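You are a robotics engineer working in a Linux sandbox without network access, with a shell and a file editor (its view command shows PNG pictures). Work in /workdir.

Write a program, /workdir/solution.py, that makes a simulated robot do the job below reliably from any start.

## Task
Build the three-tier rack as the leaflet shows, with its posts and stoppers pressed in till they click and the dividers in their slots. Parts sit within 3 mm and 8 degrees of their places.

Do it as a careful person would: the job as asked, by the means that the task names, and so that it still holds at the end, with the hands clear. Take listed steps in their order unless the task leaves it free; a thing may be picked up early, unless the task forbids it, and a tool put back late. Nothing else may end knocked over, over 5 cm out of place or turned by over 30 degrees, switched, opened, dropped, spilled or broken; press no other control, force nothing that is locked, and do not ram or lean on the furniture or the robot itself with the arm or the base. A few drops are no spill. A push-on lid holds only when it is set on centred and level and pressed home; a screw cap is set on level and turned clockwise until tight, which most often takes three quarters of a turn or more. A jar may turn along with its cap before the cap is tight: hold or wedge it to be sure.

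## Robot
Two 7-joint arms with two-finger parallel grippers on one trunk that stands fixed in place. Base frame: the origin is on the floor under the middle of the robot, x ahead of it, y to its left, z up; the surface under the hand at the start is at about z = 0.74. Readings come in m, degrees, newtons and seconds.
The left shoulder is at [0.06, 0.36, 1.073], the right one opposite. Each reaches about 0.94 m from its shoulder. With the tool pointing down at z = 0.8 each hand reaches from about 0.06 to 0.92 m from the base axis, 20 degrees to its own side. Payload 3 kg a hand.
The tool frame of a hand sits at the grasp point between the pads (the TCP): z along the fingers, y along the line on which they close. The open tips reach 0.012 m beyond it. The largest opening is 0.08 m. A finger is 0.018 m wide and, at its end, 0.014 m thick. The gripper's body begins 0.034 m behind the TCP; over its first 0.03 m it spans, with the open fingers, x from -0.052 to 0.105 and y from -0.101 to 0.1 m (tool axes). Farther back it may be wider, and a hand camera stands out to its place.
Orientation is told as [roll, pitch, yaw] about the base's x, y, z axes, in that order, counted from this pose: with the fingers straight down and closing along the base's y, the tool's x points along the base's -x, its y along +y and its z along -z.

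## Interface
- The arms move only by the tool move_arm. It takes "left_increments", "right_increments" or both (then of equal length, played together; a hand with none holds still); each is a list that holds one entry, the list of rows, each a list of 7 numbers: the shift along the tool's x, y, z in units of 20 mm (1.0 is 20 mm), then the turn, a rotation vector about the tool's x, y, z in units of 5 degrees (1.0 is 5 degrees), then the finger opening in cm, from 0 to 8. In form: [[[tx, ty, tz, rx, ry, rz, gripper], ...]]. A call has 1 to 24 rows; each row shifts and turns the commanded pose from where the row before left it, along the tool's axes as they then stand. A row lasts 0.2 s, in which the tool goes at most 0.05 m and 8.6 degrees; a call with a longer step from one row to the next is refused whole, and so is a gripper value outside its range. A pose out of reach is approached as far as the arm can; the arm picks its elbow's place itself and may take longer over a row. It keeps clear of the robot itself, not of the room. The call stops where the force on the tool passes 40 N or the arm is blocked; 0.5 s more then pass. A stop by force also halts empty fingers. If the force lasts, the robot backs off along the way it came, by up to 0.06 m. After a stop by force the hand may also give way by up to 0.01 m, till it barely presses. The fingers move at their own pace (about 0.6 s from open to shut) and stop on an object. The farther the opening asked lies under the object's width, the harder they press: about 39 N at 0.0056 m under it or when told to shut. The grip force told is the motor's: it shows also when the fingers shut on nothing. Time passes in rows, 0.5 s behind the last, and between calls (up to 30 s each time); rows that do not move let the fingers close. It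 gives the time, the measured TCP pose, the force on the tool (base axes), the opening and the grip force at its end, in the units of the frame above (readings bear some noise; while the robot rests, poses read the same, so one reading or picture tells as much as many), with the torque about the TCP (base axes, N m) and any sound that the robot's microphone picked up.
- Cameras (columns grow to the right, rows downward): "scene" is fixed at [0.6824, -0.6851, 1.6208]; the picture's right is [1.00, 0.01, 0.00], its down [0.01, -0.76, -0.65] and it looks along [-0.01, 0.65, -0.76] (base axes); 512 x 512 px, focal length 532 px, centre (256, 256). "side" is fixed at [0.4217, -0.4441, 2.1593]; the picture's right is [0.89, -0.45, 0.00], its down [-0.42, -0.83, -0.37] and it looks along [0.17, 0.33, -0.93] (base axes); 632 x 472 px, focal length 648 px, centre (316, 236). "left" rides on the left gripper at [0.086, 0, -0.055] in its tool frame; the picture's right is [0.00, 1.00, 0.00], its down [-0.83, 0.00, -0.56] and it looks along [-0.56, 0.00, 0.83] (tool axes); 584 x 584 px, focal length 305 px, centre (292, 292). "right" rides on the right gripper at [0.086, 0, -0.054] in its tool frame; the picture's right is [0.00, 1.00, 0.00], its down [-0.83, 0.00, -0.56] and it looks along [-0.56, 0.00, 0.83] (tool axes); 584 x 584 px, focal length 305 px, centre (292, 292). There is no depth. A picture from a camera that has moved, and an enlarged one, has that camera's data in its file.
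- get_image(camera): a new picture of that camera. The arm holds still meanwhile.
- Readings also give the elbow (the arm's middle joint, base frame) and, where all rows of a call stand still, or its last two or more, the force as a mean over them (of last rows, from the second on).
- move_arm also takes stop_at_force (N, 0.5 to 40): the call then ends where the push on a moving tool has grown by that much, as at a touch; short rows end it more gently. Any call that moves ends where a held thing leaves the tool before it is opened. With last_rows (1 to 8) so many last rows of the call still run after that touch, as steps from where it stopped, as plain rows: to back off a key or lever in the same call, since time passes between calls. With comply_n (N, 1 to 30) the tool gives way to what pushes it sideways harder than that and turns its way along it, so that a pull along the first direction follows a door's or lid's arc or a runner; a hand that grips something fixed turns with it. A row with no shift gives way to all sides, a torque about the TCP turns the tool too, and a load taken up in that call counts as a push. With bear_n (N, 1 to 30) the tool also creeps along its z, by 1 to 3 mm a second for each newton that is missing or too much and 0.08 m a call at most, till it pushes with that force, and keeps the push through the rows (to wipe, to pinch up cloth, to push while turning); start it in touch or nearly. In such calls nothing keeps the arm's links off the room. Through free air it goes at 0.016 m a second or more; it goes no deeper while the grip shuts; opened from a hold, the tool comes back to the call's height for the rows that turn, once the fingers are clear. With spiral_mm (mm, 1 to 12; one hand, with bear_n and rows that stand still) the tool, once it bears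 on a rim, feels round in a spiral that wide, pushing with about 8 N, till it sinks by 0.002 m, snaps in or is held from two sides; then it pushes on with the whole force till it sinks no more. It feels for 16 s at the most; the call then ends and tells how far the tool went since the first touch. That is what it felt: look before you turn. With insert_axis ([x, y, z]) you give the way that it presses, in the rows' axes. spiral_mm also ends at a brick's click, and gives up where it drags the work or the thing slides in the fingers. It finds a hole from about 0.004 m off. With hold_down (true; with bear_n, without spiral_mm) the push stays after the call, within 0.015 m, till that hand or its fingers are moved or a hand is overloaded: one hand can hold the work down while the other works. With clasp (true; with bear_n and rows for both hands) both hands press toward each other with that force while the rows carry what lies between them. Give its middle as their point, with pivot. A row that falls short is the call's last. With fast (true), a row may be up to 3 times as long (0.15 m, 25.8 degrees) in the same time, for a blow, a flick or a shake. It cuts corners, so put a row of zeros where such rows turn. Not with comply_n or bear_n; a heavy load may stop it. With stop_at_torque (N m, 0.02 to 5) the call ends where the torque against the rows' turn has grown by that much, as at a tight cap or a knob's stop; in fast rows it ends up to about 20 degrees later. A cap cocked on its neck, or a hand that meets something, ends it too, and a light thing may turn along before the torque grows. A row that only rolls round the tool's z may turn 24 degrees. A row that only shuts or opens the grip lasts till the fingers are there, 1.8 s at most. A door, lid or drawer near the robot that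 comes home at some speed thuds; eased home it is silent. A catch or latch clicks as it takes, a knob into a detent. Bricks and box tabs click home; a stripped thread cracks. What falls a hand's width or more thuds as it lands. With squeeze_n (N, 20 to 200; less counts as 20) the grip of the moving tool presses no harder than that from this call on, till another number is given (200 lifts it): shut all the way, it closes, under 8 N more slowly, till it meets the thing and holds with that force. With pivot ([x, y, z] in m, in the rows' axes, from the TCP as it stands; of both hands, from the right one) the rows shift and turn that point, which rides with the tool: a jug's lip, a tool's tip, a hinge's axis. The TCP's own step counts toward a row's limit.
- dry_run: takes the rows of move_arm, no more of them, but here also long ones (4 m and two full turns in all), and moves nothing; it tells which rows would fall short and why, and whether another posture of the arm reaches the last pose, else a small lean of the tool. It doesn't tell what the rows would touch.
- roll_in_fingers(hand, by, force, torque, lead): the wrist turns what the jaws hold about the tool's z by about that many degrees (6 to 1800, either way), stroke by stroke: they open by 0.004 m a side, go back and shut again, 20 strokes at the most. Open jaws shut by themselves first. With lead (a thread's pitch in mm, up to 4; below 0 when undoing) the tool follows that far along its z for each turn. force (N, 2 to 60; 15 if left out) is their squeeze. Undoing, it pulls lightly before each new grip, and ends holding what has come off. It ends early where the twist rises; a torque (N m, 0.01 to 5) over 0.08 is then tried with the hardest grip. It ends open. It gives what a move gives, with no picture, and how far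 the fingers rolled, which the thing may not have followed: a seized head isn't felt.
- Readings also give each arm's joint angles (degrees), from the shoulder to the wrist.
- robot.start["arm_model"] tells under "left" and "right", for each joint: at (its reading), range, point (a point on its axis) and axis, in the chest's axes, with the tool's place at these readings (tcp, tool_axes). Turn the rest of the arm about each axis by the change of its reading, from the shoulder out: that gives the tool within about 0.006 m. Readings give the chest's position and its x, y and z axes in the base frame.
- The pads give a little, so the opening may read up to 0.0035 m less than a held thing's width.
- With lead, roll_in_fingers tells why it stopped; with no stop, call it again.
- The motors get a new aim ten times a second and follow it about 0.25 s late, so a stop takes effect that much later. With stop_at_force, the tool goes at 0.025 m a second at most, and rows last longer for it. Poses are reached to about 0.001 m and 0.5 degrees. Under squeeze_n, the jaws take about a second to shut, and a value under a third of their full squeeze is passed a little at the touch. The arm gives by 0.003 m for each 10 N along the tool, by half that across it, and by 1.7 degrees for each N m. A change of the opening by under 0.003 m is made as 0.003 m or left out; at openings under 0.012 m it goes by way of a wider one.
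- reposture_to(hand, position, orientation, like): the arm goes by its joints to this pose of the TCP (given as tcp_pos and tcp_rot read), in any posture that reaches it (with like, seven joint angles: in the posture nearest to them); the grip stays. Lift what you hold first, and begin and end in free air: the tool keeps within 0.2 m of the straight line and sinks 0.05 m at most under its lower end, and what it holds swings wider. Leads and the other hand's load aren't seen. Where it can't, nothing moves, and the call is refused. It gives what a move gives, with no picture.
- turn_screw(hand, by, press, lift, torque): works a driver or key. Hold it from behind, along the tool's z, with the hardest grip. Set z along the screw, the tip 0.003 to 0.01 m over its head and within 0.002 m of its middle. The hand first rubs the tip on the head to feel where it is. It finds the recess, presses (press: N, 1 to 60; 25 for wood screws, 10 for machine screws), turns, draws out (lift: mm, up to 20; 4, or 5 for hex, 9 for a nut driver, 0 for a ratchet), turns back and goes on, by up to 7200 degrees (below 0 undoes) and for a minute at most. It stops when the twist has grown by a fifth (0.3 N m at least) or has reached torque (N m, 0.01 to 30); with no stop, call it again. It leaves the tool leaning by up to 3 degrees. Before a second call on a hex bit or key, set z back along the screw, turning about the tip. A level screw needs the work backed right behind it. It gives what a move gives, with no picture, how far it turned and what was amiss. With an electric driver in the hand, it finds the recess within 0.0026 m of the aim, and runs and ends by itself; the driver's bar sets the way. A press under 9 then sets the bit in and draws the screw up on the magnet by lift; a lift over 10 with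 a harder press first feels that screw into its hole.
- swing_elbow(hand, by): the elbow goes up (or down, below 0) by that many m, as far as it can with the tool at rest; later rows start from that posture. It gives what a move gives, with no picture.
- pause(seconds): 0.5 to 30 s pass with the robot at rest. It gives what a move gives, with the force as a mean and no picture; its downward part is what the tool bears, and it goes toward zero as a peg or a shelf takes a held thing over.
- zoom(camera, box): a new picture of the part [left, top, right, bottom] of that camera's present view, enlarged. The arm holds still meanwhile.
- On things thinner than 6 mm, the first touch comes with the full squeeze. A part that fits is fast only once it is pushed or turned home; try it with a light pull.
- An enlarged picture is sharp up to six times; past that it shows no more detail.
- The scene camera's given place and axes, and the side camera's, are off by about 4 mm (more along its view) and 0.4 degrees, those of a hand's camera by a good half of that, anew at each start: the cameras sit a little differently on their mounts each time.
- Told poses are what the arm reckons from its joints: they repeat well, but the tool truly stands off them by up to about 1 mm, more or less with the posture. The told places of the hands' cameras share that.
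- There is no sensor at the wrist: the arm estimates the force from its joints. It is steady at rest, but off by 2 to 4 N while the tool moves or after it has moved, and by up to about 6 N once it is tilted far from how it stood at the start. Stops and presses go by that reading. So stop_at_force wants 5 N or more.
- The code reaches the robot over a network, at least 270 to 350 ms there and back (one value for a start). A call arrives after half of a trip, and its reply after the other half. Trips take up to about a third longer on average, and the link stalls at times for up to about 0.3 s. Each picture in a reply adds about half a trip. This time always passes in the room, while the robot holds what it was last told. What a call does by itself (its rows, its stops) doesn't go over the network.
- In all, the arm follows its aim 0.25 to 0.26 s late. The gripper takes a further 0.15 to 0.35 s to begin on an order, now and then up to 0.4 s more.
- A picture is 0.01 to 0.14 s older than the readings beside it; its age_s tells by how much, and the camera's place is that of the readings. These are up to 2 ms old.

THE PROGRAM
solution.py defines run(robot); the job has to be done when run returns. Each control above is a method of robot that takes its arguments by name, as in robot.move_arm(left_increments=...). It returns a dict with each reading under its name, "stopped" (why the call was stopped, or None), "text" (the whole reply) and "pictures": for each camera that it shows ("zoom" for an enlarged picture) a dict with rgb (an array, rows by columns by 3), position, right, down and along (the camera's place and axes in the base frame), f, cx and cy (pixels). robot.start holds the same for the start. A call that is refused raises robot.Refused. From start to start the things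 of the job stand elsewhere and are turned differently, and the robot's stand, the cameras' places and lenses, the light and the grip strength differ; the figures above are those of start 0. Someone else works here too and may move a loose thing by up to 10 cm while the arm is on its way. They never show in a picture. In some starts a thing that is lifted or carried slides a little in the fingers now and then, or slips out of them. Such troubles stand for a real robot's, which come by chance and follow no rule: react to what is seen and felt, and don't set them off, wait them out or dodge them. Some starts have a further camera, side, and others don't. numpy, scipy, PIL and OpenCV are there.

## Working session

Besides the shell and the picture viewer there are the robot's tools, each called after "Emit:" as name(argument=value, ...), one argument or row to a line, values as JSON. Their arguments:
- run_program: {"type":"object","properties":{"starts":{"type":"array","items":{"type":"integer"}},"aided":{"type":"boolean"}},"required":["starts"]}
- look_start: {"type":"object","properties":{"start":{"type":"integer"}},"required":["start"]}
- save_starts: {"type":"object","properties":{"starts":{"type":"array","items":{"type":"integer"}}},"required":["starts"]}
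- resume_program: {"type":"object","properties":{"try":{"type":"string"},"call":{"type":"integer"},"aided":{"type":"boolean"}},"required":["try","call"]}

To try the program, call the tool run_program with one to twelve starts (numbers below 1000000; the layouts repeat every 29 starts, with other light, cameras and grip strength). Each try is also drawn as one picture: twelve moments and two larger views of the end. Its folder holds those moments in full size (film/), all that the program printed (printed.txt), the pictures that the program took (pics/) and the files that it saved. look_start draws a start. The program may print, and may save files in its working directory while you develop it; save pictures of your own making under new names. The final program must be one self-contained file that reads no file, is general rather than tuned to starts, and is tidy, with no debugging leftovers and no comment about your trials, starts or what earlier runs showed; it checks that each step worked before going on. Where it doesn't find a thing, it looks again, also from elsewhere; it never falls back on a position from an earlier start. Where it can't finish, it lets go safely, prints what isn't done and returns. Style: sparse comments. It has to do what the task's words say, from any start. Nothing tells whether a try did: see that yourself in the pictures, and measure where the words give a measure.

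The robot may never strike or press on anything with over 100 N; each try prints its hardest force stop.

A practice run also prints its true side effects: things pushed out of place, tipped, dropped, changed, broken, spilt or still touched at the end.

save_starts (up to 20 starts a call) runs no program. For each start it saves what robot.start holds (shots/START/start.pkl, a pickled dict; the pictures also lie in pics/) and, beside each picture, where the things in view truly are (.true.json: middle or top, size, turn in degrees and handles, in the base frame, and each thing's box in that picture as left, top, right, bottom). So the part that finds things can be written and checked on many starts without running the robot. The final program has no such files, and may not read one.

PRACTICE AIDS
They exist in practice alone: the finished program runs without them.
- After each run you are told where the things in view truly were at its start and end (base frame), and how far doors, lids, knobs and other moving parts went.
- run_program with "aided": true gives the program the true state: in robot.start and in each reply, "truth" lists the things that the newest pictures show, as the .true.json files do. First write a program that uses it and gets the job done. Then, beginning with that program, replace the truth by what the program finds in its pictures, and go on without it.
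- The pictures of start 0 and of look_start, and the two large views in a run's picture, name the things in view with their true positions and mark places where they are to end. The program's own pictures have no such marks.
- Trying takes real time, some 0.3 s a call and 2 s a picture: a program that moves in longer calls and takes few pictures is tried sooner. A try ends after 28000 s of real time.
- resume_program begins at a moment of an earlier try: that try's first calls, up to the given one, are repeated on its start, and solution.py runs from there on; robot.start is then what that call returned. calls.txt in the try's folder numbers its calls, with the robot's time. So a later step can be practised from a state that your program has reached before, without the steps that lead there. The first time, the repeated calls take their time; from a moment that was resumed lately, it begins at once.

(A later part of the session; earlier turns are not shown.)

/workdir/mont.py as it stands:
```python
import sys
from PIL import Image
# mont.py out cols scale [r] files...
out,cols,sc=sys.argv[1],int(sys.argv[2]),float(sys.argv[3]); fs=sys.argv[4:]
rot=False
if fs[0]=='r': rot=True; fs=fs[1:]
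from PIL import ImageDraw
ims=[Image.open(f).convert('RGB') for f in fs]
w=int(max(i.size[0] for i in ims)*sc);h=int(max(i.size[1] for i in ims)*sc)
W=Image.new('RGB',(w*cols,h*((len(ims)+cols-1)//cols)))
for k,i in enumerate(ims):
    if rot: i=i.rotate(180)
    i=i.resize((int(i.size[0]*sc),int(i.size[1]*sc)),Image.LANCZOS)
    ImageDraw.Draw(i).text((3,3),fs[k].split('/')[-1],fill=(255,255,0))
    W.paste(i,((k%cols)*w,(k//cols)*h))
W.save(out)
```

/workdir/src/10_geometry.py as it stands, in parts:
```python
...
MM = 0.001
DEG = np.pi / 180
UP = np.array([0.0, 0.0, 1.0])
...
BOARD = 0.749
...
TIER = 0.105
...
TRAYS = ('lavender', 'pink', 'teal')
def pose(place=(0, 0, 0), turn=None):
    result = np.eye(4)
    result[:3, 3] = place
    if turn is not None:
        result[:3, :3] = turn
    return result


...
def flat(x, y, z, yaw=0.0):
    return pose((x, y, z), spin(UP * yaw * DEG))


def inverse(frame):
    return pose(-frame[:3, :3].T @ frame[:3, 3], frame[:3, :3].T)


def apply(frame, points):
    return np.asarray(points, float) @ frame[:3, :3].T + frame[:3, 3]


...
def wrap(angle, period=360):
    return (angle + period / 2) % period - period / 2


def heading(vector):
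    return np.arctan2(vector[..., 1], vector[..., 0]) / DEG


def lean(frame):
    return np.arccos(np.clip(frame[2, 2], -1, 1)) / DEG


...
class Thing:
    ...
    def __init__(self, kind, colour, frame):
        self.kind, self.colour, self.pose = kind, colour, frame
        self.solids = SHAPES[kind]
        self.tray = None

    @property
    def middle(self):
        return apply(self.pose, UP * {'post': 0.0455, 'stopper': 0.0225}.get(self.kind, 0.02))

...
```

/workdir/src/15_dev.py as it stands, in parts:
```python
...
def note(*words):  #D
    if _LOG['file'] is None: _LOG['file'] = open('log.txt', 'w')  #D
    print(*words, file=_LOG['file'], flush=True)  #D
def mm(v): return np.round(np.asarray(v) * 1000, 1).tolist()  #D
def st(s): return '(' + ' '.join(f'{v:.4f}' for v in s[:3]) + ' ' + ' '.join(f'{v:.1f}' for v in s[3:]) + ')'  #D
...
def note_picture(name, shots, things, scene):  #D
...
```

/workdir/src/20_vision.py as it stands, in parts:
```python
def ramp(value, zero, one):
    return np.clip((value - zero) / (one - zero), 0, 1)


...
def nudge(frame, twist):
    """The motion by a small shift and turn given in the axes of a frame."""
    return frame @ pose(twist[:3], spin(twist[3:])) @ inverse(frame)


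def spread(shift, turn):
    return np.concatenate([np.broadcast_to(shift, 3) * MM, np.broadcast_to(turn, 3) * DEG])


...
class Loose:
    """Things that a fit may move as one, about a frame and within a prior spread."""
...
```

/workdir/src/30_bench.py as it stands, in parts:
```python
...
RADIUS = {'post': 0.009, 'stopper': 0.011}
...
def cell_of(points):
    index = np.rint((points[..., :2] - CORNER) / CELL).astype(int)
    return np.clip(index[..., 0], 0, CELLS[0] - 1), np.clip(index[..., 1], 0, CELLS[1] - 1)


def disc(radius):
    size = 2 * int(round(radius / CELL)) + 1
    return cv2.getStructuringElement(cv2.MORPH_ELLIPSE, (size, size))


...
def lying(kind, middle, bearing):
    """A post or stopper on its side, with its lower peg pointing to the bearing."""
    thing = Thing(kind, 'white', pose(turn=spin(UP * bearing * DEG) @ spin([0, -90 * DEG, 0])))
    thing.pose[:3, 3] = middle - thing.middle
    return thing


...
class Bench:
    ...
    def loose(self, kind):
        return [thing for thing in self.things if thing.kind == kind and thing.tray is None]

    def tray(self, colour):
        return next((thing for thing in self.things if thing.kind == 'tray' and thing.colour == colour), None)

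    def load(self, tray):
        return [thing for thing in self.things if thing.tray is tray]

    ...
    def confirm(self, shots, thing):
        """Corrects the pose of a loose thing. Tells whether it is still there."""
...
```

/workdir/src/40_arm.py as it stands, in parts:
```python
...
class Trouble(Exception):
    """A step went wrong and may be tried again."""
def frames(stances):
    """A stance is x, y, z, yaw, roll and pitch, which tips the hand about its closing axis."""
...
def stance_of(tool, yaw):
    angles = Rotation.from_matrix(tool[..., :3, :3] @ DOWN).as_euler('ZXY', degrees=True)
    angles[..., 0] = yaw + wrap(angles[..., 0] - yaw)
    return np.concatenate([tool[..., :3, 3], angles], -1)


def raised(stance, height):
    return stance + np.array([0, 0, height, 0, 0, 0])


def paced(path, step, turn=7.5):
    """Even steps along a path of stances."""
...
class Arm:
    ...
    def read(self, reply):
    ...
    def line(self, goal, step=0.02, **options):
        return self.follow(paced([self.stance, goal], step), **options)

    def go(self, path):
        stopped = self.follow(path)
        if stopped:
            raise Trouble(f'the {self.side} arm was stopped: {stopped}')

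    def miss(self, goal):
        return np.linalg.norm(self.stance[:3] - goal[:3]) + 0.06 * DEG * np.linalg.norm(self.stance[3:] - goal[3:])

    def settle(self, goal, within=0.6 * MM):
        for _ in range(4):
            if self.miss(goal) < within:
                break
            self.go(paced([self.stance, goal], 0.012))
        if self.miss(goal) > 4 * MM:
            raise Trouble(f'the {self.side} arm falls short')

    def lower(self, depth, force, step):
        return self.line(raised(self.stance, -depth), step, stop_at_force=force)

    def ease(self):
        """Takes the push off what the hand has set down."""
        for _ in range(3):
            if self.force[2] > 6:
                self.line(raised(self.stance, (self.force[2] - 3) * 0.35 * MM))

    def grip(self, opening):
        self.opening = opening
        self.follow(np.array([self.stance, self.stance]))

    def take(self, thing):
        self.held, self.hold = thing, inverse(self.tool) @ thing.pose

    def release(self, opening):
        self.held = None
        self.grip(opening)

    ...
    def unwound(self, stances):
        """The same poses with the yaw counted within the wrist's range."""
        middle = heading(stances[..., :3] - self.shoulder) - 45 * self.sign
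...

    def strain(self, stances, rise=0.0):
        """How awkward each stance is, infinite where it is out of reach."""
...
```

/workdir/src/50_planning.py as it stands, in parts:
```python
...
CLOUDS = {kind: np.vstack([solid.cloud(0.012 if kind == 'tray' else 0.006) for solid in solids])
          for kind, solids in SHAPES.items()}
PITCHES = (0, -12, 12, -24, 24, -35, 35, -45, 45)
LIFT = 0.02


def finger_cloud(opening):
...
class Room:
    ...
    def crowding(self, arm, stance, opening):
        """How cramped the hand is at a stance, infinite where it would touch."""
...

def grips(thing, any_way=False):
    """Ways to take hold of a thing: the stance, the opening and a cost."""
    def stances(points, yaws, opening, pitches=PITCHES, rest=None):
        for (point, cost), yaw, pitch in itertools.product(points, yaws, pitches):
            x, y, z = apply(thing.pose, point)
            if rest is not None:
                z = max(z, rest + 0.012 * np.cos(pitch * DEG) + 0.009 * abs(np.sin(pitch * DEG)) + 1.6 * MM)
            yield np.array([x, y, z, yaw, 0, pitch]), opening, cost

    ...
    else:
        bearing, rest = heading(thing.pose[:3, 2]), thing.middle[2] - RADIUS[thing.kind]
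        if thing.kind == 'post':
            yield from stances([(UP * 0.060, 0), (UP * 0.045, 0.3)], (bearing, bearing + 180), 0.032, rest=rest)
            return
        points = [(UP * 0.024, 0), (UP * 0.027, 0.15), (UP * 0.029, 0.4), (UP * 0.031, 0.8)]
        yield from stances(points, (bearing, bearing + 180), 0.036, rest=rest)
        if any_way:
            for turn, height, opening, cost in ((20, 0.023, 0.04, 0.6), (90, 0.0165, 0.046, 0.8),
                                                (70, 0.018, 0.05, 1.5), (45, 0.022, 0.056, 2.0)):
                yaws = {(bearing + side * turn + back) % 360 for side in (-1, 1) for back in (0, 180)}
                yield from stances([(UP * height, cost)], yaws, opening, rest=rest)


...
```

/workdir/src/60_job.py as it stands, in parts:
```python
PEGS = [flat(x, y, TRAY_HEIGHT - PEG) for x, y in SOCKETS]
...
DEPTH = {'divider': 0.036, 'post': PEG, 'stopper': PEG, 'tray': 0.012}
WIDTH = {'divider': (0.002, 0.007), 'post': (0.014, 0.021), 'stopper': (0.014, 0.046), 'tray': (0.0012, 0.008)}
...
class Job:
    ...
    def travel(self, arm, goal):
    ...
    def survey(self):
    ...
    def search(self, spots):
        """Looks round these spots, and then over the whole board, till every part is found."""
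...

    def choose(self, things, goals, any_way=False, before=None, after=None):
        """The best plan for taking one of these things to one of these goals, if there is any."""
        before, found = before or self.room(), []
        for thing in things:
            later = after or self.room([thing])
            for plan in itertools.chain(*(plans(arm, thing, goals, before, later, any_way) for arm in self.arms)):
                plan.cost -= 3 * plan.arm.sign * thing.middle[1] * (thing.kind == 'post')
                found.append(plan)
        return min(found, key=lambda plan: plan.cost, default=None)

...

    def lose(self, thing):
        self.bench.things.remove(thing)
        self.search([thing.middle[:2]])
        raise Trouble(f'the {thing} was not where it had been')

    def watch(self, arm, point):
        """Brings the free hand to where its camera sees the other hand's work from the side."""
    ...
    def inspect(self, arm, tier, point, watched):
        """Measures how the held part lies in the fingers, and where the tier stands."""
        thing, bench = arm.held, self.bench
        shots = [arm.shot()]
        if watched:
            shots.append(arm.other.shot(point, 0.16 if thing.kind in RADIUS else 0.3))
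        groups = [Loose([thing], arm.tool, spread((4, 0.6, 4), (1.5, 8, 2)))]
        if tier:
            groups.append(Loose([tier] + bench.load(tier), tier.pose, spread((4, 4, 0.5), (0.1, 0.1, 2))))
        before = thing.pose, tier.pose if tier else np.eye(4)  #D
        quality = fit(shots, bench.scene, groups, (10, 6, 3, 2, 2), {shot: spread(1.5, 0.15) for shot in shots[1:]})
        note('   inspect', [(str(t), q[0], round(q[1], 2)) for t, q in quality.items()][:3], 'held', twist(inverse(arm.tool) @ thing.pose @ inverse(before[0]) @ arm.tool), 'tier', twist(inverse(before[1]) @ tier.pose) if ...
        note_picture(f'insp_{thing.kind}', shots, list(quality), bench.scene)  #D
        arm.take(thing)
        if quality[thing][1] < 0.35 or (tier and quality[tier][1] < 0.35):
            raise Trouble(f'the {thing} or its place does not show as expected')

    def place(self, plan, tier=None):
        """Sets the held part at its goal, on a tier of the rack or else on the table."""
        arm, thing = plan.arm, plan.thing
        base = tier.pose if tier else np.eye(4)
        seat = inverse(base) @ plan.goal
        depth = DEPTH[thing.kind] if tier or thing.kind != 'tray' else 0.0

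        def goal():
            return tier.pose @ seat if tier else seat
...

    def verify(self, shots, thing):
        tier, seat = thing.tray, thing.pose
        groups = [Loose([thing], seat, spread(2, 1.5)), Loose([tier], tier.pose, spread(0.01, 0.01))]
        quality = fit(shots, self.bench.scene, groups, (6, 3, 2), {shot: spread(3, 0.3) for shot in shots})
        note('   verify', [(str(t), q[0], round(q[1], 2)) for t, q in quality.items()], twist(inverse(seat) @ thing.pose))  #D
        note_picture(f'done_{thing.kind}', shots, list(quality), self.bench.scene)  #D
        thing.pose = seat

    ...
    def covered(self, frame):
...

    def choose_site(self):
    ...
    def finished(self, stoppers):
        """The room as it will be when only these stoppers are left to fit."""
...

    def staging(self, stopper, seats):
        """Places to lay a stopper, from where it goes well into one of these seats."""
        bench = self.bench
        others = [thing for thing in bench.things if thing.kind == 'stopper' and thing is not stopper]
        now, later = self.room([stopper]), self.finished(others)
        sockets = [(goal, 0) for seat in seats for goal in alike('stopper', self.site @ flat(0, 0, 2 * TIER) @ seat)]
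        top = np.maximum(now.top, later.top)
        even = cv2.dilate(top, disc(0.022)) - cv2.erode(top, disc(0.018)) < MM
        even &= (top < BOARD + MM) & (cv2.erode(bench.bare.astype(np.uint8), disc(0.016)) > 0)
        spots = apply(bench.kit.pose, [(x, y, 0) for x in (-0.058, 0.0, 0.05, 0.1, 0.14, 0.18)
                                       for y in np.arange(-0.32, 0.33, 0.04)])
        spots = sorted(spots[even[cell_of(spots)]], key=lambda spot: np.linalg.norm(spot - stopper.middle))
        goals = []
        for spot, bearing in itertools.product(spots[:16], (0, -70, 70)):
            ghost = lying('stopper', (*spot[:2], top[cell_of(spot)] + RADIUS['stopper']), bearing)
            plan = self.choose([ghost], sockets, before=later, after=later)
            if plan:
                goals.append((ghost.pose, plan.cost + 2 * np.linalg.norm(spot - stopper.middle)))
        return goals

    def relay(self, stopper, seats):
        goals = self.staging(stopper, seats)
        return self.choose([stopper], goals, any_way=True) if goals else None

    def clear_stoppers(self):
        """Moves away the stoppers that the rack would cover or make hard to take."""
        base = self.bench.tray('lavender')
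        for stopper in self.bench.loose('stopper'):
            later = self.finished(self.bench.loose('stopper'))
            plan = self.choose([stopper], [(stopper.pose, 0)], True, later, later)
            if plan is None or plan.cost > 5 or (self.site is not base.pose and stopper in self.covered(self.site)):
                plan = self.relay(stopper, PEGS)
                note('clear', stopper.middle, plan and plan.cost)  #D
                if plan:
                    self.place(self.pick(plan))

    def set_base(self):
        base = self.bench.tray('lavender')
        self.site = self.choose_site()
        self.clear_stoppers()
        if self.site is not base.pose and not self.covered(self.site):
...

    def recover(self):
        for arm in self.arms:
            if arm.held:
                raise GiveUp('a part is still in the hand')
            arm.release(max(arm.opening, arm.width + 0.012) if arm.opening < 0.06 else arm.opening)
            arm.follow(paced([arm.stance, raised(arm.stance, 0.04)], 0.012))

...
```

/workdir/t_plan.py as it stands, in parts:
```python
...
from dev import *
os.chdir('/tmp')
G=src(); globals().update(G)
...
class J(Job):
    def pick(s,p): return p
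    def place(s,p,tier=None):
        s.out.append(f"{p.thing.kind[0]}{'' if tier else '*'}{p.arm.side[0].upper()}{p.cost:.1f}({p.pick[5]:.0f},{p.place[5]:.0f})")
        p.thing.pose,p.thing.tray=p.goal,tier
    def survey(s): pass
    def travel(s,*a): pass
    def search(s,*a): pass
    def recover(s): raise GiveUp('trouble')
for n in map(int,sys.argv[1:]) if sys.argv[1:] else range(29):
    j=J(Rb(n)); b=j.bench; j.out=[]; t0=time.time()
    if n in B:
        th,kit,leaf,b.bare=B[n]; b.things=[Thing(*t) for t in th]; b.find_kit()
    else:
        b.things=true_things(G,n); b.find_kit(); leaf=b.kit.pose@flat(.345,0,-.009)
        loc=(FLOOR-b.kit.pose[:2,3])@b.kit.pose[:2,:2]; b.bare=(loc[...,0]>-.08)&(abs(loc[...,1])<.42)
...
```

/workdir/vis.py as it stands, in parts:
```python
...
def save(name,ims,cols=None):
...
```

```bash
cd /workdir && cat > t_dbg.py <<'EOF'
import sys; sys.argv=['',sys.argv[1]]
exec(open('/workdir/t_plan.py').read())
print(open('/tmp/log.txt').read()[-1500:])
tier=b.tray('teal')
print('site',j.site[:3,3],heading(j.site[:3,0]))
for t in b.loose('stopper'):
    print(t.middle,lean(t.pose),heading(-t.pose[:3,2]))
    room=j.room()
    for arm in j.arms:
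        g=list(grips(t,True)); P=arm.unwound(np.array([x[0] for x in g])); c=arm.strain(P,.05)
        cr=np.array([room.crowding(arm,p,x[1]) for p,x in zip(P,g)])
        print(arm.side,len(g),np.isfinite(c).sum(),np.isfinite(cr).sum(),np.isfinite(c+cr).sum(), [st(p) for p in P[np.isfinite(c+cr)][:4]])
    print([len(j.staging(t,[s])) for s in PEGS])
EOF
timeout 500 python3 t_dbg.py 13
```

```text
Trying again: no stopper can be brought to its place.
13 73s s*R3.9(12,11) t*R0.1(0,-0) dR0.1(0,0) dR0.1(0,0) pR0.3(0,-0) pL0.6(-12,-12) pR0.7(0,-0) pL-0.6(0,-0) tL1.4(-12,-12) pR0.9(0,-0) pL0.8(-24,-24) pL0.9(-24,-24) pL-0.1(0,0) tR0.1(0,0) dR0.9(0,-0) dR2.7(-12,-12) sR1.5(35,-40) sL2.2(45,-45) sR2.3(35,-55) FAIL
sites 2.94 1.7
clear [ 0.6925 -0.264   0.7601] 3.8581369161792085
clear [0.6101 0.0472 0.76  ] None
STEP divider lavender [ 0.7109 -0.1477  0.753 ]
clear [0.6101 0.0472 0.76  ] None
STEP divider lavender [ 0.7102 -0.0877  0.753 ]
clear [0.6101 0.0472 0.76  ] None
STEP post lavender [ 0.7807 -0.2159  0.775 ]
clear [0.6101 0.0472 0.76  ] None
STEP post lavender [ 0.7784 -0.0179  0.775 ]
clear [0.6101 0.0472 0.76  ] None
STEP post lavender [ 0.6427 -0.2174  0.775 ]
clear [0.6101 0.0472 0.76  ] None
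STEP post lavender [ 0.6405 -0.0195  0.775 ]
clear [0.6101 0.0472 0.76  ] None
STEP tray lavender [ 0.7106 -0.1177  0.854 ]
clear [0.6101 0.0472 0.76  ] None
STEP post pink [ 0.7807 -0.2159  0.88  ]
clear [0.6101 0.0472 0.76  ] None
STEP post pink [ 0.7784 -0.0179  0.88  ]
clear [0.6101 0.0472 0.76  ] None
STEP post pink [ 0.6427 -0.2174  0.88  ]
clear [0.6101 0.0472 0.76  ] None
STEP post pink [ 0.6405 -0.0195  0.88  ]
clear [0.6101 0.0472 0.76  ] None
STEP tray pink [ 0.7106 -0.1177  0.959 ]
clear [0.6101 0.0472 0.76  ] None
STEP divider teal [ 0.7109 -0.1477  0.963 ]
clear [0.6101 0.0472 0.76  ] None
STEP divider teal [ 0.7102 -0.0877  0.963 ]
clear [0.6101 0.0472 0.76  ] None
STEP stopper teal [ 0.7807 -0.2159  0.985 ]
STEP stopper teal [ 0.7784 -0.0179  0.985 ]
STEP stopper teal [ 0.6427 -0.2174  0.985 ]
STEP stopper teal [ 0.6405 -0.0195  0.985 ]
TROUBLE no stopper can be brought to its place

site [ 0.7106 -0.1177  0.749 ] 90.64460643075887
[0.6101 0.0472 0.76  ] 90.52417782945116 -93.98022192719769
left 198 143 0 0 []
right 198 133 0 0 []
[11, 13, 13, 13]
```

```bash
cd /workdir && python3 - <<'EOF'
p='/workdir/src/50_planning.py'; s=open(p).read()
old=s[s.index("            for turn, height, opening, cost in"):s.index("                yaws = {")]
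s=s.replace(old,'''            for turn, height, opening, cost in ((0, 0.020, 0.034, 0.3), (0, 0.016, 0.034, 0.8), (20, 0.021, 0.04, 0.8),
                                                (90, 0.0165, 0.046, 0.8), (70, 0.018, 0.05, 1.5),
                                                (45, 0.022, 0.056, 2.0)):
''')
open(p,'w').write(s)
EOF
cat > t_dbg.py <<'EOF'
import sys; sys.argv=['',sys.argv[1]]
exec(open('/workdir/t_plan.py').read())
tier=b.tray('teal')
print(open('/tmp/log.txt').read()[:200],open('/tmp/log.txt').read()[-200:])
print('site',j.site[:3,3],heading(j.site[:3,0]))
ims=[]
for t in b.loose('stopper'):
    print(t.middle,lean(t.pose),heading(-t.pose[:3,2]))
    room=j.room()
    for arm in j.arms:
        g=list(grips(t,True)); P=arm.unwound(np.array([x[0] for x in g])); c=arm.strain(P,.05)
        cr=np.array([room.crowding(arm,p,x[1]) for p,x in zip(P,g)])
        print(arm.side,len(g),np.isfinite(c).sum(),np.isfinite(cr).sum(),np.isfinite(c+cr).sum(), [st(p) for p in P[np.isfinite(c+cr)][:2]])
H=j.room().top; save(f'/tmp/h{n}.png',[cv2.resize(cv2.applyColorMap((np.sqrt(np.clip((H-.74)/.2,0,1))*255).astype(np.uint8)[330:60:-1,620:100:-1],cv2.COLORMAP_TURBO)[...,::-1],None,fx=1.5,fy=1.5,interpolation=0)])
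EOF
(for n in 23 4 21; do timeout 500 python3 t_dbg.py $n; done > /tmp/a.txt &  for n in 17 19; do timeout 500 python3 t_dbg.py $n; done > /tmp/b.txt; wait); cat /tmp/a.txt /tmp/b.txt | cut -c1-260 | grep -v '^STEP'; python3 mont.py /tmp/m.png 2 1 /tmp/h{23,4,21,17,19}.png
```

```text
grep: (standard input): binary file matches
```

View /tmp/m.png

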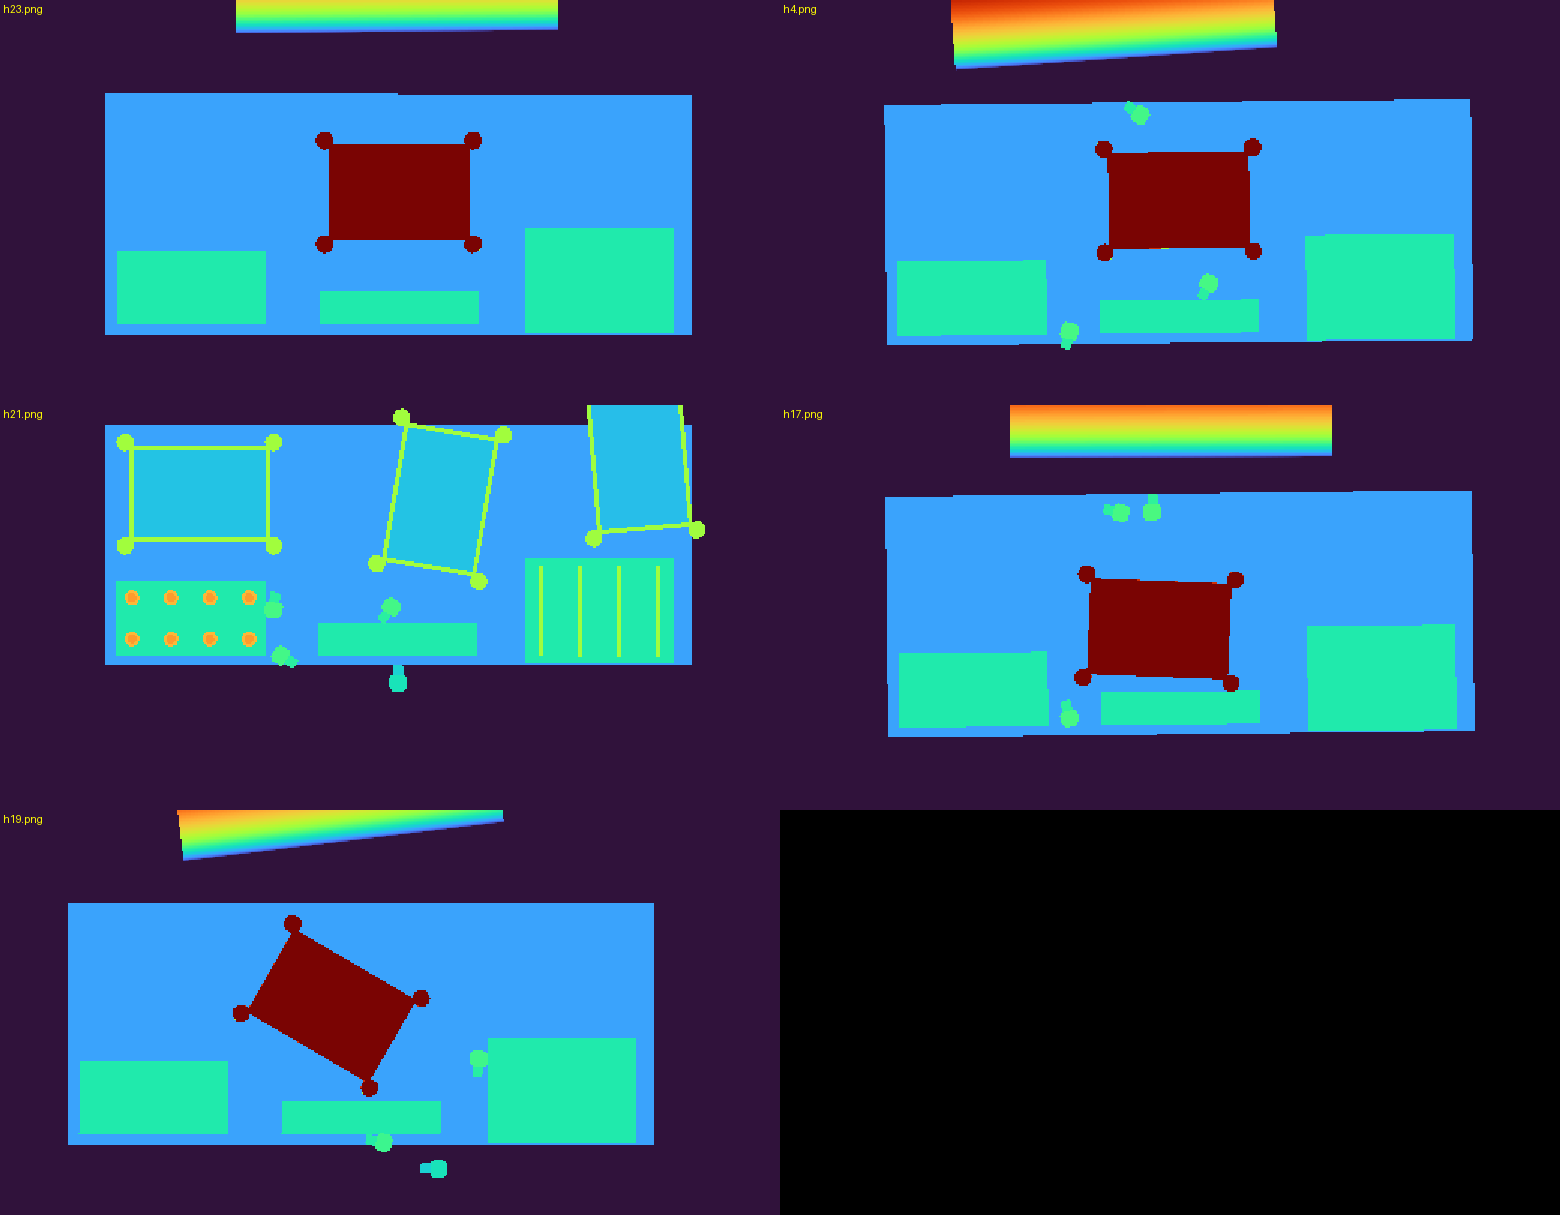

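```bash
cat /tmp/a.txt /tmp/b.txt | tr -d '\000' | cut -c1-260 | grep -av '^STEP'
```

```text
23 28s s*R2.9(0,0) dR0.6(0,-0) dR0.2(0,-0) pL0.1(-12,-12) pR1.1(-12,-12) pL-0.9(0,-0) pL0.2(-12,-12) tL1.4(-12,-12) pL0.7(-24,-24) pR1.3(-12,-12) pL-0.4(0,-0) pL0.4(-24,-24) tR0.1(0,0) dR1.2(0,-0) dR1.3(0,-0) sL2.6(35,-55) sR2.5(45,-46) sL3.4(0,90) s*L5.0(-24,
sites 0.56 0.56
clear [ 0.6615 -0.1895  0.7609] 2.883clear [0.8575 0.027  0.7616] None
clear [0.8575 0.027  0.7616] No eal [ 0.7448 -0.0805  0.964 ]

site [ 0.7449 -0.0508  0.75  ] 89.9843121306917
Trying again: no stopper can be brought to its place.
4 91s dR0.1(0,0) dR0.4(0,0) pR1.0(-12,-12) pL0.2(-12,-12) pL0.0(-12,-12) pL-0.7(0,0) tL1.4(-12,-12) pR1.1(-12,-12) pL0.5(-12,-12) pL0.4(-12,-12) pL-0.4(0,-0) tR0.9(-12,-12) dR0.8(0,0) dR1.6(0,0) s*R4.2(24,25) sR2.9(-12,78) FAIL
sites 0.34 0.34
clear [0.8484 0.0014 0.7604] None
clear [0.8484 0.0014 0.7604] None
clear [0.8484 0.0014 ] None
clear [ 0.8588 -0.0145  0.7616] None
clear [0.8575 0.027  0.7616] None
clear [ 0.8588 -0.0145  0.7616] None

site [ 0.7341 -0.0503  0.7497] 90.55626638946019
[0.5592 0.0951 0.761 ] 88.53288515044397 166.35749612401028
left 234 179 26 20 ['(0.5533 0.0965 0.7636 -103.6 0.0 0.0)', '(0.5533 0.0965 0.7652 -103.6 0.0 -12.0)']
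right 234 180 26 14 ['(0.5533 0.0965 0.7636 76.4 0.0 0.0)', '(0.5533 0.0965 0.7652 76.4 0.0 -12.0)']
[ 0.6235 -0.0908  0.7609] 89.16456358570252 153.7946330987093
left 234 140 2 2 ['(0.6221 -0.0901 0.7662 -6.2 0.0 -24.0)', '(0.6221 -0.0901 0.7665 -6.2 0.0 -35.0)']
right 234 190 2 1 ['(0.6221 -0.0901 0.7662 -6.2 0.0 -24.0)']
[0.8484 0.0014 0.7604] 89.27508806086182 55.59641959405357
left 234 9 0 0 []
right 234 12 0 0 []
Trying again: no divider can be brought to its place.
21 17s s*R4.3(-12,-12) FAIL
sites inf 5.63
clear [0.7284 0.1163 0.7611] None
clear [ 0.7347 -0.1236  0.761 ] 4.304758215710361
clear [ 0.7315 -0.0405  0.7609] None
clear [0.7284 0. clear [0.8575 0.027  0.7616] None

site [ 0.8754 -0.1058  0.7498] 170.32679592895207
[0.7284 0.1163 0.7611] 89.85704508553313 -5.781475956057933
left 234 141 0 0 []
right 234 62 0 0 []
[ 0.6313 -0.0497  0.751 ] 89.99999999999999 -0.0
left 234 159 75 73 ['(0.6298 -0.0497 0.7536 -180.0 0.0 0.0)', '(0.6298 -0.0497 0.7552 -180.0 0.0 -12.0)']
right 234 170 75 69 ['(0.6298 -0.0497 0.7536 180.0 0.0 0.0)', '(0.6298 -0.0497 0.7552 180.0 0.0 -12.0)']
[0.6671 0.1068 0.761 ] 90.37262844603214 -120.26128819546615
left 234 178 28 17 ['(0.6678 0.1081 0.7652 -120.3 0.0 12.0)', '(0.6678 0.1081 0.7666 -120.3 0.0 35.0)']
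right 234 97 28 12 ['(0.6678 0.1081 0.7662 59.7 0.0 -24.0)', '(0.6678 0.1081 0.7666 59.7 0.0 -35.0)']
[ 0.7315 -0.0405  0.7609] 89.80574815501592 143.52351875762827
left 234 107 8 7 ['(0.7311 -0.0402 0.7635 8.5 0.0 0.0)', '(0.7311 -0.0402 0.7651 8.5 0.0 -12.0)']
right 234 141 8 8 ['(0.7311 -0.0402 0.7635 8.5 0.0 0.0)', '(0.7311 -0.0402 0.7651 8.5 0.0 -12.0)']
Trying again: no stopper can be brought to its place.
17 139s dR0.2(0,-0) dR0.1(0,-0) pL-0.3(0,0) pR0.6(0,-0) pL-0.7(0,-0) pL-0.4(0,-0) tL1.2(-12,-12) pL-0.1(-12,-12) pL1.0(-35,-35) pL-0.2(0,0) pL0.1(-12,-12) tR0.4(-12,-12) dR1.3(0,-0) dR0.9(0,-0) s*R3.3(0,-0) sL2.1(45,-45) FAIL
sites inf 5.63
clear [0.7284 0.1163 0.7611] None
clear [ 0.7347 -0.1236  0.761 ] 4.304758215710361
clear [ 0.7315 -0.0405  0.7609] None
clear [0.7284 0. clear [0.8575 0.027  0.7616] None
TROUBLE no stopper can be brought to its place

site [ 0.703  -0.0243  0.7504] 87.73863111800755
[0.584  0.0953 0.7613] 91.21967077327446 14.389729270683949
left 234 193 3 3 ['(0.5898 0.0968 0.7655 104.4 0.0 12.0)', '(0.5898 0.0968 0.7665 104.4 0.0 24.0)']
right 234 151 3 3 ['(0.5898 0.0968 0.7655 104.4 0.0 12.0)', '(0.5898 0.0968 0.7665 104.4 0.0 24.0)']
[ 0.8588 -0.0145  0.7616] 90.50596603715616 -2.890764649588645
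left 243 2 0 0 []
right 243 15 0 0 []
[0.8575 0.027  0.7616] 90.4434942586627 75.77615362258578
left 234 9 0 0 []
right 234 0 0 0 []
Trying again: no stopper can be brought to its place.
19 190s dL0.8(-12,-12) dR0.7(0,-0) pL0.6(24,24) pL0.4(-24,-24) pL-0.9(0,0) pL-0.9(0,0) tL0.4(12,12) pL0.5(35,35) pL0.4(-24,-24) pL-0.6(0,0) pL-0.2(0,-0) tR0.3(-12,-12) dL1.5(-24,-24) dR1.8(24,24) s*L3.4(0,-0) sL2.7(24,-66) FAIL
sites 0.85 0.85
clear [ 0.5578 -0.0299  0.7595] None
clear [ 0.6688 -0.157   0.7597] None
clear [ 0.5578 -0.0299  0.7595] None
clear [ 0.6688 -0.157   0.75 [ 0.5578 -0.0299  0.7595] None
clear [ 0.6688 -0.157   0.7597] None
TROUBLE no stopper can be brought to its place

site [0.74   0.0398 0.749 ] 59.96313121926029
[ 0.5578 -0.0299  0.7595] 90.87228230428323 76.1128238562031
left 234 171 0 0 []
right 234 153 0 0 []
[ 0.5227 -0.1029  0.7507] 90.55481442404907 88.20813615191682
left 234 163 33 32 ['(0.5229 -0.0969 0.7533 -181.8 0.0 0.0)', '(0.5229 -0.0969 0.7549 -181.8 0.0 -12.0)']
right 234 171 33 27 ['(0.5229 -0.0969 0.7533 178.2 0.0 0.0)', '(0.5229 -0.0969 0.7549 178.2 0.0 -12.0)']
[ 0.6688 -0.157   0.7597] 91.41408689890055 174.832819414994
left 234 88 0 0 []
right 234 172 0 0 []
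```

```bash
cd /workdir && python3 - <<'EOF'
p='/workdir/src/50_planning.py'; s=open(p).read()
s=s[:s.index('def grips(')]+'''def fan(points, yaws, opening, rest=0.0):
    """Grips at these points and yaws at every pitch, with the fingertips above the level of rest."""
    for ((x, y, z), cost), yaw, pitch in itertools.product(points, yaws, PITCHES):
        z = max(z, rest + 0.012 * np.cos(pitch * DEG) + 0.009 * abs(np.sin(pitch * DEG)) + 1.6 * MM)
        yield np.array([x, y, z, yaw, 0, pitch]), opening, cost


def grips(thing):
    """Ways to take hold of a thing that leave it as it lies: the stance, the opening and a cost."""
    def at(*points):
        return [(apply(thing.pose, np.array(point) * MM), cost) for *point, cost in points]

    bearing = heading(thing.pose[:3, 0])
    if thing.kind == 'tray':
        yield from fan(at((0, -61.5, 30, 0), (0, 61.5, 30, 0)), (bearing, bearing + 180), 0.022)
        yield from fan(at((-91.5, 0, 30, 0.4), (91.5, 0, 30, 0.4)), (bearing + 90, bearing - 90), 0.022)
    elif thing.kind == 'divider':
        yield from fan(at(*((x, 0, 32, abs(x) / 40) for x in range(-30, 31, 15))), (bearing, bearing + 180), 0.02)
    else:
        upright, bearing = lean(thing.pose) < 30, heading(thing.pose[:3, 2])
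        heights = {('post', True): ((69, 0), (74, 0.3)), ('post', False): ((60, 0), (45, 0.3)),
                   ('stopper', True): ((28, 0), (31, 0.5)),
                   ('stopper', False): ((24, 0), (27, 0.15), (29, 0.4), (31, 0.8))}[thing.kind, upright]
        yield from fan(at(*((0, 0, *height) for height in heights)),
                       range(0, 360, 15) if upright else (bearing, bearing + 180), 2 * RADIUS[thing.kind] + 0.014,
                       thing.middle[2] - RADIUS[thing.kind])


def seizes(stopper):
    """Grips from every side on a stopper that is only to be laid elsewhere. It may turn between the pads."""
    if lean(stopper.pose) < 30:
        yield from grips(stopper)
        return
    for turn in range(0, 360, 15):
        frame = flat(*stopper.middle, heading(stopper.pose[:3, 2]) + turn)
        across = apply(inverse(frame) @ stopper.pose, CLOUDS['stopper'])[:, 1]
        awkward = 1.5 * abs(np.sin(2 * turn * DEG)) + 0.5 * abs(np.sin(turn * DEG))
        points = [(apply(frame, (x, (across.min() + across.max()) / 2, 0)), awkward + 120 * abs(x))
                  for x in (-0.005, 0, 0.005)]
        for high in (0, 0.003, 0.005):
            yield from fan([(point, cost + 200 * high) for point, cost in points], [heading(frame[:3, 0])],
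                           np.ptp(across) + 0.011, stopper.middle[2] - RADIUS['stopper'] + high)


def alike(kind, goal):
    """Goals, free of cost, that look the same as this one."""
    turns = range(0, 360, 15) if kind in RADIUS else (0, 180)
    return [(goal @ flat(0, 0, 0, turn), 0.0) for turn in turns]


def setting(arm, hold, opening, goals, room, yaw, limit=np.inf):
    """The cost, stance and goal of the best way to set down what is held like this."""
    targets, costs = (np.array(values) for values in zip(*goals))
    stances = arm.unwound(stance_of(targets @ inverse(hold), 0.0))
    costs = costs + arm.strain(stances, 0.06) + np.abs(stances[:, 3] - yaw) / 300
    best = limit, None, None
    for k in np.argsort(costs):
        if costs[k] >= best[0]:
            break
        cost = costs[k] + room.crowding(arm, stances[k], opening)
        if cost < best[0]:
            best = cost, stances[k], targets[k]
    return best


@dataclass
class Plan:
    cost: float
    arm: Arm
    thing: Thing
    pick: np.ndarray
    opening: float
    goals: list


def planned(arm, thing, goals, before, after, near=None, limit=np.inf):
    """The best way for an arm to take a thing in one room, and to set it at one of the goals in another."""
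    picks, openings, costs = (np.array(values) for values in zip(*(grips(thing) if goals else seizes(thing))))
    picks = arm.unwound(picks)
    costs = costs + arm.strain(picks, 0.1 if thing.kind == 'post' else 0.05)
    if near is not None:
        costs = costs + np.minimum(np.abs(picks - near) @ LIKENESS, 1.5)
    for failed in thing.failed:
        costs = costs + 3 * ramp(np.abs(picks - failed) @ LIKENESS, 2, 0)
    if thing.kind == 'post':
        costs = costs + 3 * (0.5 - arm.sign * thing.middle[1])
    best = None
    for k in np.argsort(costs):
        if costs[k] >= limit:
            break
        cost = costs[k] + before.crowding(arm, picks[k], openings[k])
        if goals and cost < limit:
            hold = inverse(frames(picks[k])[0]) @ thing.pose
            rest, place, _ = setting(arm, hold, openings[k], goals, after, picks[k, 3], limit - cost)
            cost = np.inf if place is None else cost + rest
        if cost < limit:
            best, limit = Plan(cost, arm, thing, picks[k], openings[k], goals), cost
    return best
'''
s=s.replace("LIFT = 0.02\n","LIFT = 0.02\nLIKENESS = np.array([20, 20, 20, 0.05, 0, 0.05])\n")
open(p,'w').write(s)
p='/workdir/src/10_geometry.py'; s=open(p).read()
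s=s.replace("        self.tray = None\n","        self.tray = None\n        self.failed = []\n")
open(p,'w').write(s)

p='/workdir/src/60_job.py'; s=open(p).read()
a=s.index('    def choose(self'); b=s.index('    def lose(self')
s=s[:a]+'''    def choose(self, things, goals, before=None, after=None):
        """The best plan for taking one of these things to one of these goals, if there is any."""
        before, best = before or self.room(), None
        for thing in things:
            later = after or (self.room([thing]) if thing.kind == 'tray' else before)
            for arm in self.arms:
                best = planned(arm, thing, goals, before, later, limit=best.cost if best else np.inf) or best
        return best

    def pick(self, plan):
        arm, thing = plan.arm, plan.thing
        note(f'pick {thing} at', thing.middle, arm.side, f'cost {plan.cost:.2f}', st(plan.pick))  #D
        above = {'post': 0.045, 'tray': 0.06}.get(thing.kind, 0.04)
        for _ in range(3):
            arm.opening = 0.08 if thing.kind in RADIUS else 0.05
            self.travel(arm, raised(plan.pick, above))
            shot = arm.shot()
            there = self.bench.confirm([shot], thing)
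            note_picture(f'pick_{thing.kind}', [shot], [thing], self.bench.scene)  #D
            if not there:
                self.lose(thing)
            plan = planned(arm, thing, plan.goals, self.room(), self.room([thing]), plan.pick)
            if plan is None:
                raise Trouble(f'the {thing} does not lie as it seemed')
            if arm.miss(raised(plan.pick, above)) < 0.015:
                break
        note('   grip', st(plan.pick), f'{plan.opening:.3f} cost {plan.cost:.2f}')  #D
        arm.opening = plan.opening
        self.travel(arm, raised(plan.pick, above))
        arm.settle(raised(plan.pick, above - 0.012))
        thing.failed.append(plan.pick)
        if arm.line(plan.pick, 0.005, stop_at_force=10) and arm.miss(plan.pick) > 4 * MM:
            raise Trouble(f'the fingers met something on the way to the {thing}')
        arm.grip(0.0)
        if not WIDTH[thing.kind][0] < arm.width < WIDTH[thing.kind][1]:
            raise Trouble(f'the fingers missed the {thing}')
        thing.failed.clear()
        aside = apply(inverse(arm.tool), plan.pick[:3]) * (1, 0, 1)
        thing.pose = arm.tool @ pose(aside) @ inverse(frames(plan.pick)[0]) @ thing.pose
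        if not plan.goals and lean(thing.pose) > 30 and arm.width < 0.024:
            turn = wrap(plan.pick[3] - heading(thing.pose[:3, 2]), 180)
            thing.pose = nudge(pose(thing.middle), spread(0, (0, 0, turn))) @ thing.pose
        arm.take(thing)
        arm.go(paced([arm.stance, raised(arm.stance, 0.03)], 0.008))
        return plan

'''+s[b:]
a=s.index('    def place(self'); b=s.index('    def verify(self')
s=s[:a]+'''    def aim(self, plan, goals):
        arm = plan.arm
        _, stance, goal = setting(arm, arm.hold, plan.opening, goals, self.room(), arm.stance[3])
        if goal is None:
            raise Trouble(f'the {plan.thing} cannot be set down as it is held')
        note('   aim', st(stance))  #D
        return stance, goal

    def lay(self, plan, goals):
        """Sets the held part down on the table."""
        arm, thing = plan.arm, plan.thing
        stance, goal = self.aim(plan, goals)
        self.travel(arm, raised(stance, LIFT))
        arm.settle(raised(stance, 0.012), 1.5 * MM)
        arm.line(raised(stance, -0.002), 0.003, stop_at_force=7)
        arm.ease()
        arm.release(plan.opening)
        thing.pose = goal
        arm.go(paced([arm.stance, raised(arm.stance, 0.03)], 0.01))
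        arm.opening = 0.08
        self.travel(arm, raised(stance, 0.06))
        shot = arm.shot()
        there = self.bench.confirm([shot], thing)
        note_picture(f'laid_{thing.kind}', [shot], [thing], self.bench.scene)  #D
        if not there:
            self.lose(thing)

    def place(self, plan, tier):
        """Fits the held part to its seat on a tier of the rack."""
        arm, thing = plan.arm, plan.thing
        first, goal = self.aim(plan, plan.goals)
        seat, depth = inverse(tier.pose) @ goal, DEPTH[thing.kind]

        def stance(height):
            return raised(stance_of(tier.pose @ seat @ inverse(arm.hold), first[3]), height)

        def height():
            return thing.pose[2, 3] - (tier.pose @ seat)[2, 3]

        self.travel(arm, stance(depth + LIFT))
        point = goal[:3, 3] + UP * (depth + LIFT)
        watched = self.watch(arm, point)
        for _ in range(4):
            for _ in range(3):
                self.inspect(arm, tier, point, watched)
                if arm.miss(stance(depth + LIFT)) < 5 * MM:
                    break
                arm.settle(stance(depth + LIFT))
            arm.clicked = False
            arm.settle(stance(depth + 0.005))
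            arm.line(stance(-0.005), 0.0025, stop_at_force=7)
            note(f'   down to {height() * 1000:.1f} mm, aside', mm(thing.pose[:2, 3] - (tier.pose @ seat)[:2, 3]))  #D
            if height() < 3.5 * MM:
                break
            arm.go(paced([arm.stance, stance(depth + LIFT)], 0.008))
        else:
            raise Trouble(f'the {thing} does not go into its place')
        if thing.kind in RADIUS:
            for force in (16, 24, 32):
                if not arm.clicked:
                    arm.lower(0.004 + force * 0.6 * MM, force, 0.0012)
            note(f'   pressed to {height() * 1000:.1f} mm, clicked', arm.clicked)  #D
            if not arm.clicked:
                raise Trouble(f'the {thing} does not click')
        arm.ease()
        arm.release(plan.opening)
        thing.pose, thing.tray = tier.pose @ seat, tier
        arm.go(paced([arm.stance, raised(arm.stance, 0.045)], 0.012))
        self.verify([arm.other.shot(point, 0.16 if thing.kind in RADIUS else 0.3) if watched else arm.shot()], thing)

'''+s[b:]
s=s.replace('''        groups = [Loose([thing], arm.tool, spread((4, 0.6, 4), (1.5, 8, 2)))]
        if tier:
            groups.append(Loose([tier] + bench.load(tier), tier.pose, spread((4, 4, 0.5), (0.1, 0.1, 2))))
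''','''        groups = [Loose([thing], arm.tool, spread((4, 0.6, 4), (1.5, 8, 2))),
                  Loose([tier] + bench.load(tier), tier.pose, spread((4, 4, 0.5), (0.1, 0.1, 2)))]
''').replace("if quality[thing][1] < 0.35 or (tier and quality[tier][1] < 0.35):","if min(quality[thing][1], quality[tier][1]) < 0.35:")
a=s.index('    def staging(self'); b=s.index('    def recover(self')
s=s[:a]+'''    def staging(self, stopper, seats):
        """Places to lay a stopper, from where it goes well into one of these seats."""
        bench = self.bench
        later = self.finished([thing for thing in bench.things if thing.kind == 'stopper' and thing is not stopper])
        sockets = [goal for seat in seats for goal in alike('stopper', self.site @ flat(0, 0, 2 * TIER) @ seat)]
        top = np.maximum(self.room([stopper]).top, later.top)
        even = cv2.dilate(top, disc(0.022)) - cv2.erode(top, disc(0.016)) < MM
        even &= (top < BOARD + MM) & (cv2.erode(bench.bare.astype(np.uint8), disc(0.014)) > 0)
        spots = apply(bench.kit.pose, [(x, y, 0) for x in (-0.058, 0.0, 0.05, 0.1, 0.14, 0.18, 0.22)
                                       for y in np.arange(-0.32, 0.33, 0.02)])
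        around = cv2.blur(later.top, (75, 75))
        spots = sorted(spots[even[cell_of(spots)]], key=lambda spot: around[cell_of(spot)] + 0.03 * abs(spot[1]))
        goals, tried = [], []
        for spot in spots:
            if len(goals) < 8 and len(tried) < 12 and all(np.linalg.norm(spot - other) > 0.05 for other in tried):
                tried.append(spot)
                for bearing in (0, -60, 60):
                    ghost = lying('stopper', (*spot[:2], top[cell_of(spot)] + RADIUS['stopper']), bearing)
                    plan = self.choose([ghost], sockets, later, later)
                    goals += [(ghost.pose, plan.cost)] if plan else []
        return goals

    def relay(self, stopper, seats, below=np.inf):
        """Lays a stopper where it is easier to take, if that can be done."""
        plan = self.choose([stopper], None)
        goals = [goal for goal in self.staging(stopper, seats) if goal[1] < below] if plan else []
        note('relay', stopper.middle, plan and round(plan.cost, 1), [round(float(c), 1) for _, c in goals])  #D
        if goals:
            self.lay(self.pick(plan), goals)
        return bool(goals)

    def clear_stoppers(self):
        """Moves away the stoppers that the rack would cover or make hard to take."""
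        base = self.bench.tray('lavender')
        for stopper in self.bench.loose('stopper'):
            later = self.choose([stopper], None, self.finished(self.bench.loose('stopper')))
            if self.site is not base.pose and stopper in self.covered(self.site) or later is None:
                self.relay(stopper, PEGS)
            elif later.cost > 2.5:
                now = self.choose([stopper], None)
                if now and now.cost < later.cost - 1:
                    self.relay(stopper, PEGS)

    def set_base(self):
        base = self.bench.tray('lavender')
        self.site = self.choose_site()
        self.clear_stoppers()
        if self.site is not base.pose and not self.covered(self.site):
            plan = self.choose([base], alike('tray', self.site))
            if plan:
                self.lay(self.pick(plan), plan.goals)

    def fill(self, kind, tier, seat):
        bench = self.bench
        self.site = bench.tray('lavender').pose
        if kind != 'stopper':
            self.clear_stoppers()
        above = TRAYS[(TRAYS.index(tier.colour) + 1) % 3]
        things = [thing for thing in bench.loose(kind) if kind != 'tray' or thing.colour == above]
        if not things:
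            self.search([])
            raise Trouble(f'no {kind} is to be found')
        goals = alike(kind, tier.pose @ seat)
        plan = self.choose(things, goals)
        if kind == 'stopper' and (plan is None or plan.cost > 4.5):
            easiest = self.choose(things, None)
            if easiest and self.relay(easiest.thing, [seat], plan.cost - 1 if plan else np.inf):
                plan = self.choose(things, goals)
        if plan is None:
            raise Trouble(f'no {kind} can be brought to its place')
        self.place(self.pick(plan), tier)

'''+s[b:]
open(p,'w').write(s)

p='/workdir/t_plan.py'; s=open(p).read()
a=s.index('    def pick(s,p)'); b=s.index('    def survey(s)')
s=s[:a]+'''    def pick(s,p):
        a=p.arm; a.stance=p.pick; a.tool=frames(p.pick)[0]
        if not p.goals and lean(p.thing.pose)>30:
            turn=wrap(p.pick[3]-heading(p.thing.pose[:3,2]),180)
            if abs(turn)<50: p.thing.pose=nudge(pose(p.thing.middle),spread(0,(0,0,turn)))@p.thing.pose
        a.take(p.thing); return p
    def lay(s,p,goals): s.put(p,goals,None)
    def place(s,p,tier): s.put(p,p.goals,tier)
    def put(s,p,goals,tier):
        stn,goal=s.aim(p,goals); p.arm.held=None
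        if p.thing.kind=='stopper' or not tier or p.cost>(3.5 if p.thing.kind=='post' else 2): s.out.append(f"{p.thing.kind[0]}{'' if tier else '*'}{p.arm.side[0].upper()}{p.cost:.1f}({p.pick[5]:.0f},{stn[5]:.0f})")
        else: s.out.append('.')
        p.thing.pose,p.thing.tray=goal,tier
'''+s[b:]
s=s.replace("os.chdir('/tmp')","os.makedirs(f'/tmp/w{os.getpid()}',exist_ok=True); os.chdir(f'/tmp/w{os.getpid()}')")
open(p,'w').write(s)
s=open('/workdir/t_dbg.py').read().replace("/tmp/log.txt","log.txt").replace("grips(t,True)","seizes(t)")
open('/workdir/t_dbg.py','w').write(s)
EOF
export OMP_NUM_THREADS=1 OPENBLAS_NUM_THREADS=1; (timeout 560 python3 t_plan.py 23 4 13 17 > /tmp/a.txt 2>&1 & timeout 560 python3 t_plan.py 19 21 22 28 > /tmp/b.txt 2>&1; wait); cat /tmp/a.txt /tmp/b.txt
```

```text
Trying again: the white stopper cannot be set down as it is held.
23 31s s*R0.6(0,-0) . . . . . . . . . . . . . . sL2.5(35,-55) sR2.4(45,-46) sL3.4(0,90) FAIL
Trying again: the white stopper cannot be set down as it is held.
4 32s . . . . . . . . . . . . . . FAIL
Trying again: the white stopper cannot be set down as it is held.
13 28s t*R0.1(0,-0) . . . . . . . . . . . . . dR2.7(-12,-12) sR1.5(35,-40) sR2.7(-24,66) FAIL
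Trying again: the white stopper cannot be set down as it is held.
17 27s . . . . . . . . . . . . . . s*R0.5(0,-0) sL2.0(45,-45) FAIL
Trying again: the white stopper cannot be set down as it is held.
19 45s . . . . . . . . . . . . . . s*R0.5(0,0) sL2.7(45,-45) FAIL
Trying again: the white stopper cannot be set down as it is held.
21 3s FAIL
Trying again: the white stopper cannot be set down as it is held.
22 3s FAIL
Trying again: the white stopper cannot be set down as it is held.
28 36s s*R1.1(0,0) t*L1.4(-12,-12) . . . pL3.6(45,45) . . . . . . . . dL3.5(45,45) dR3.2(-12,-12) sL2.7(45,-45) s*R1.1(-12,-12) sR3.2(24,-66) FAIL
```

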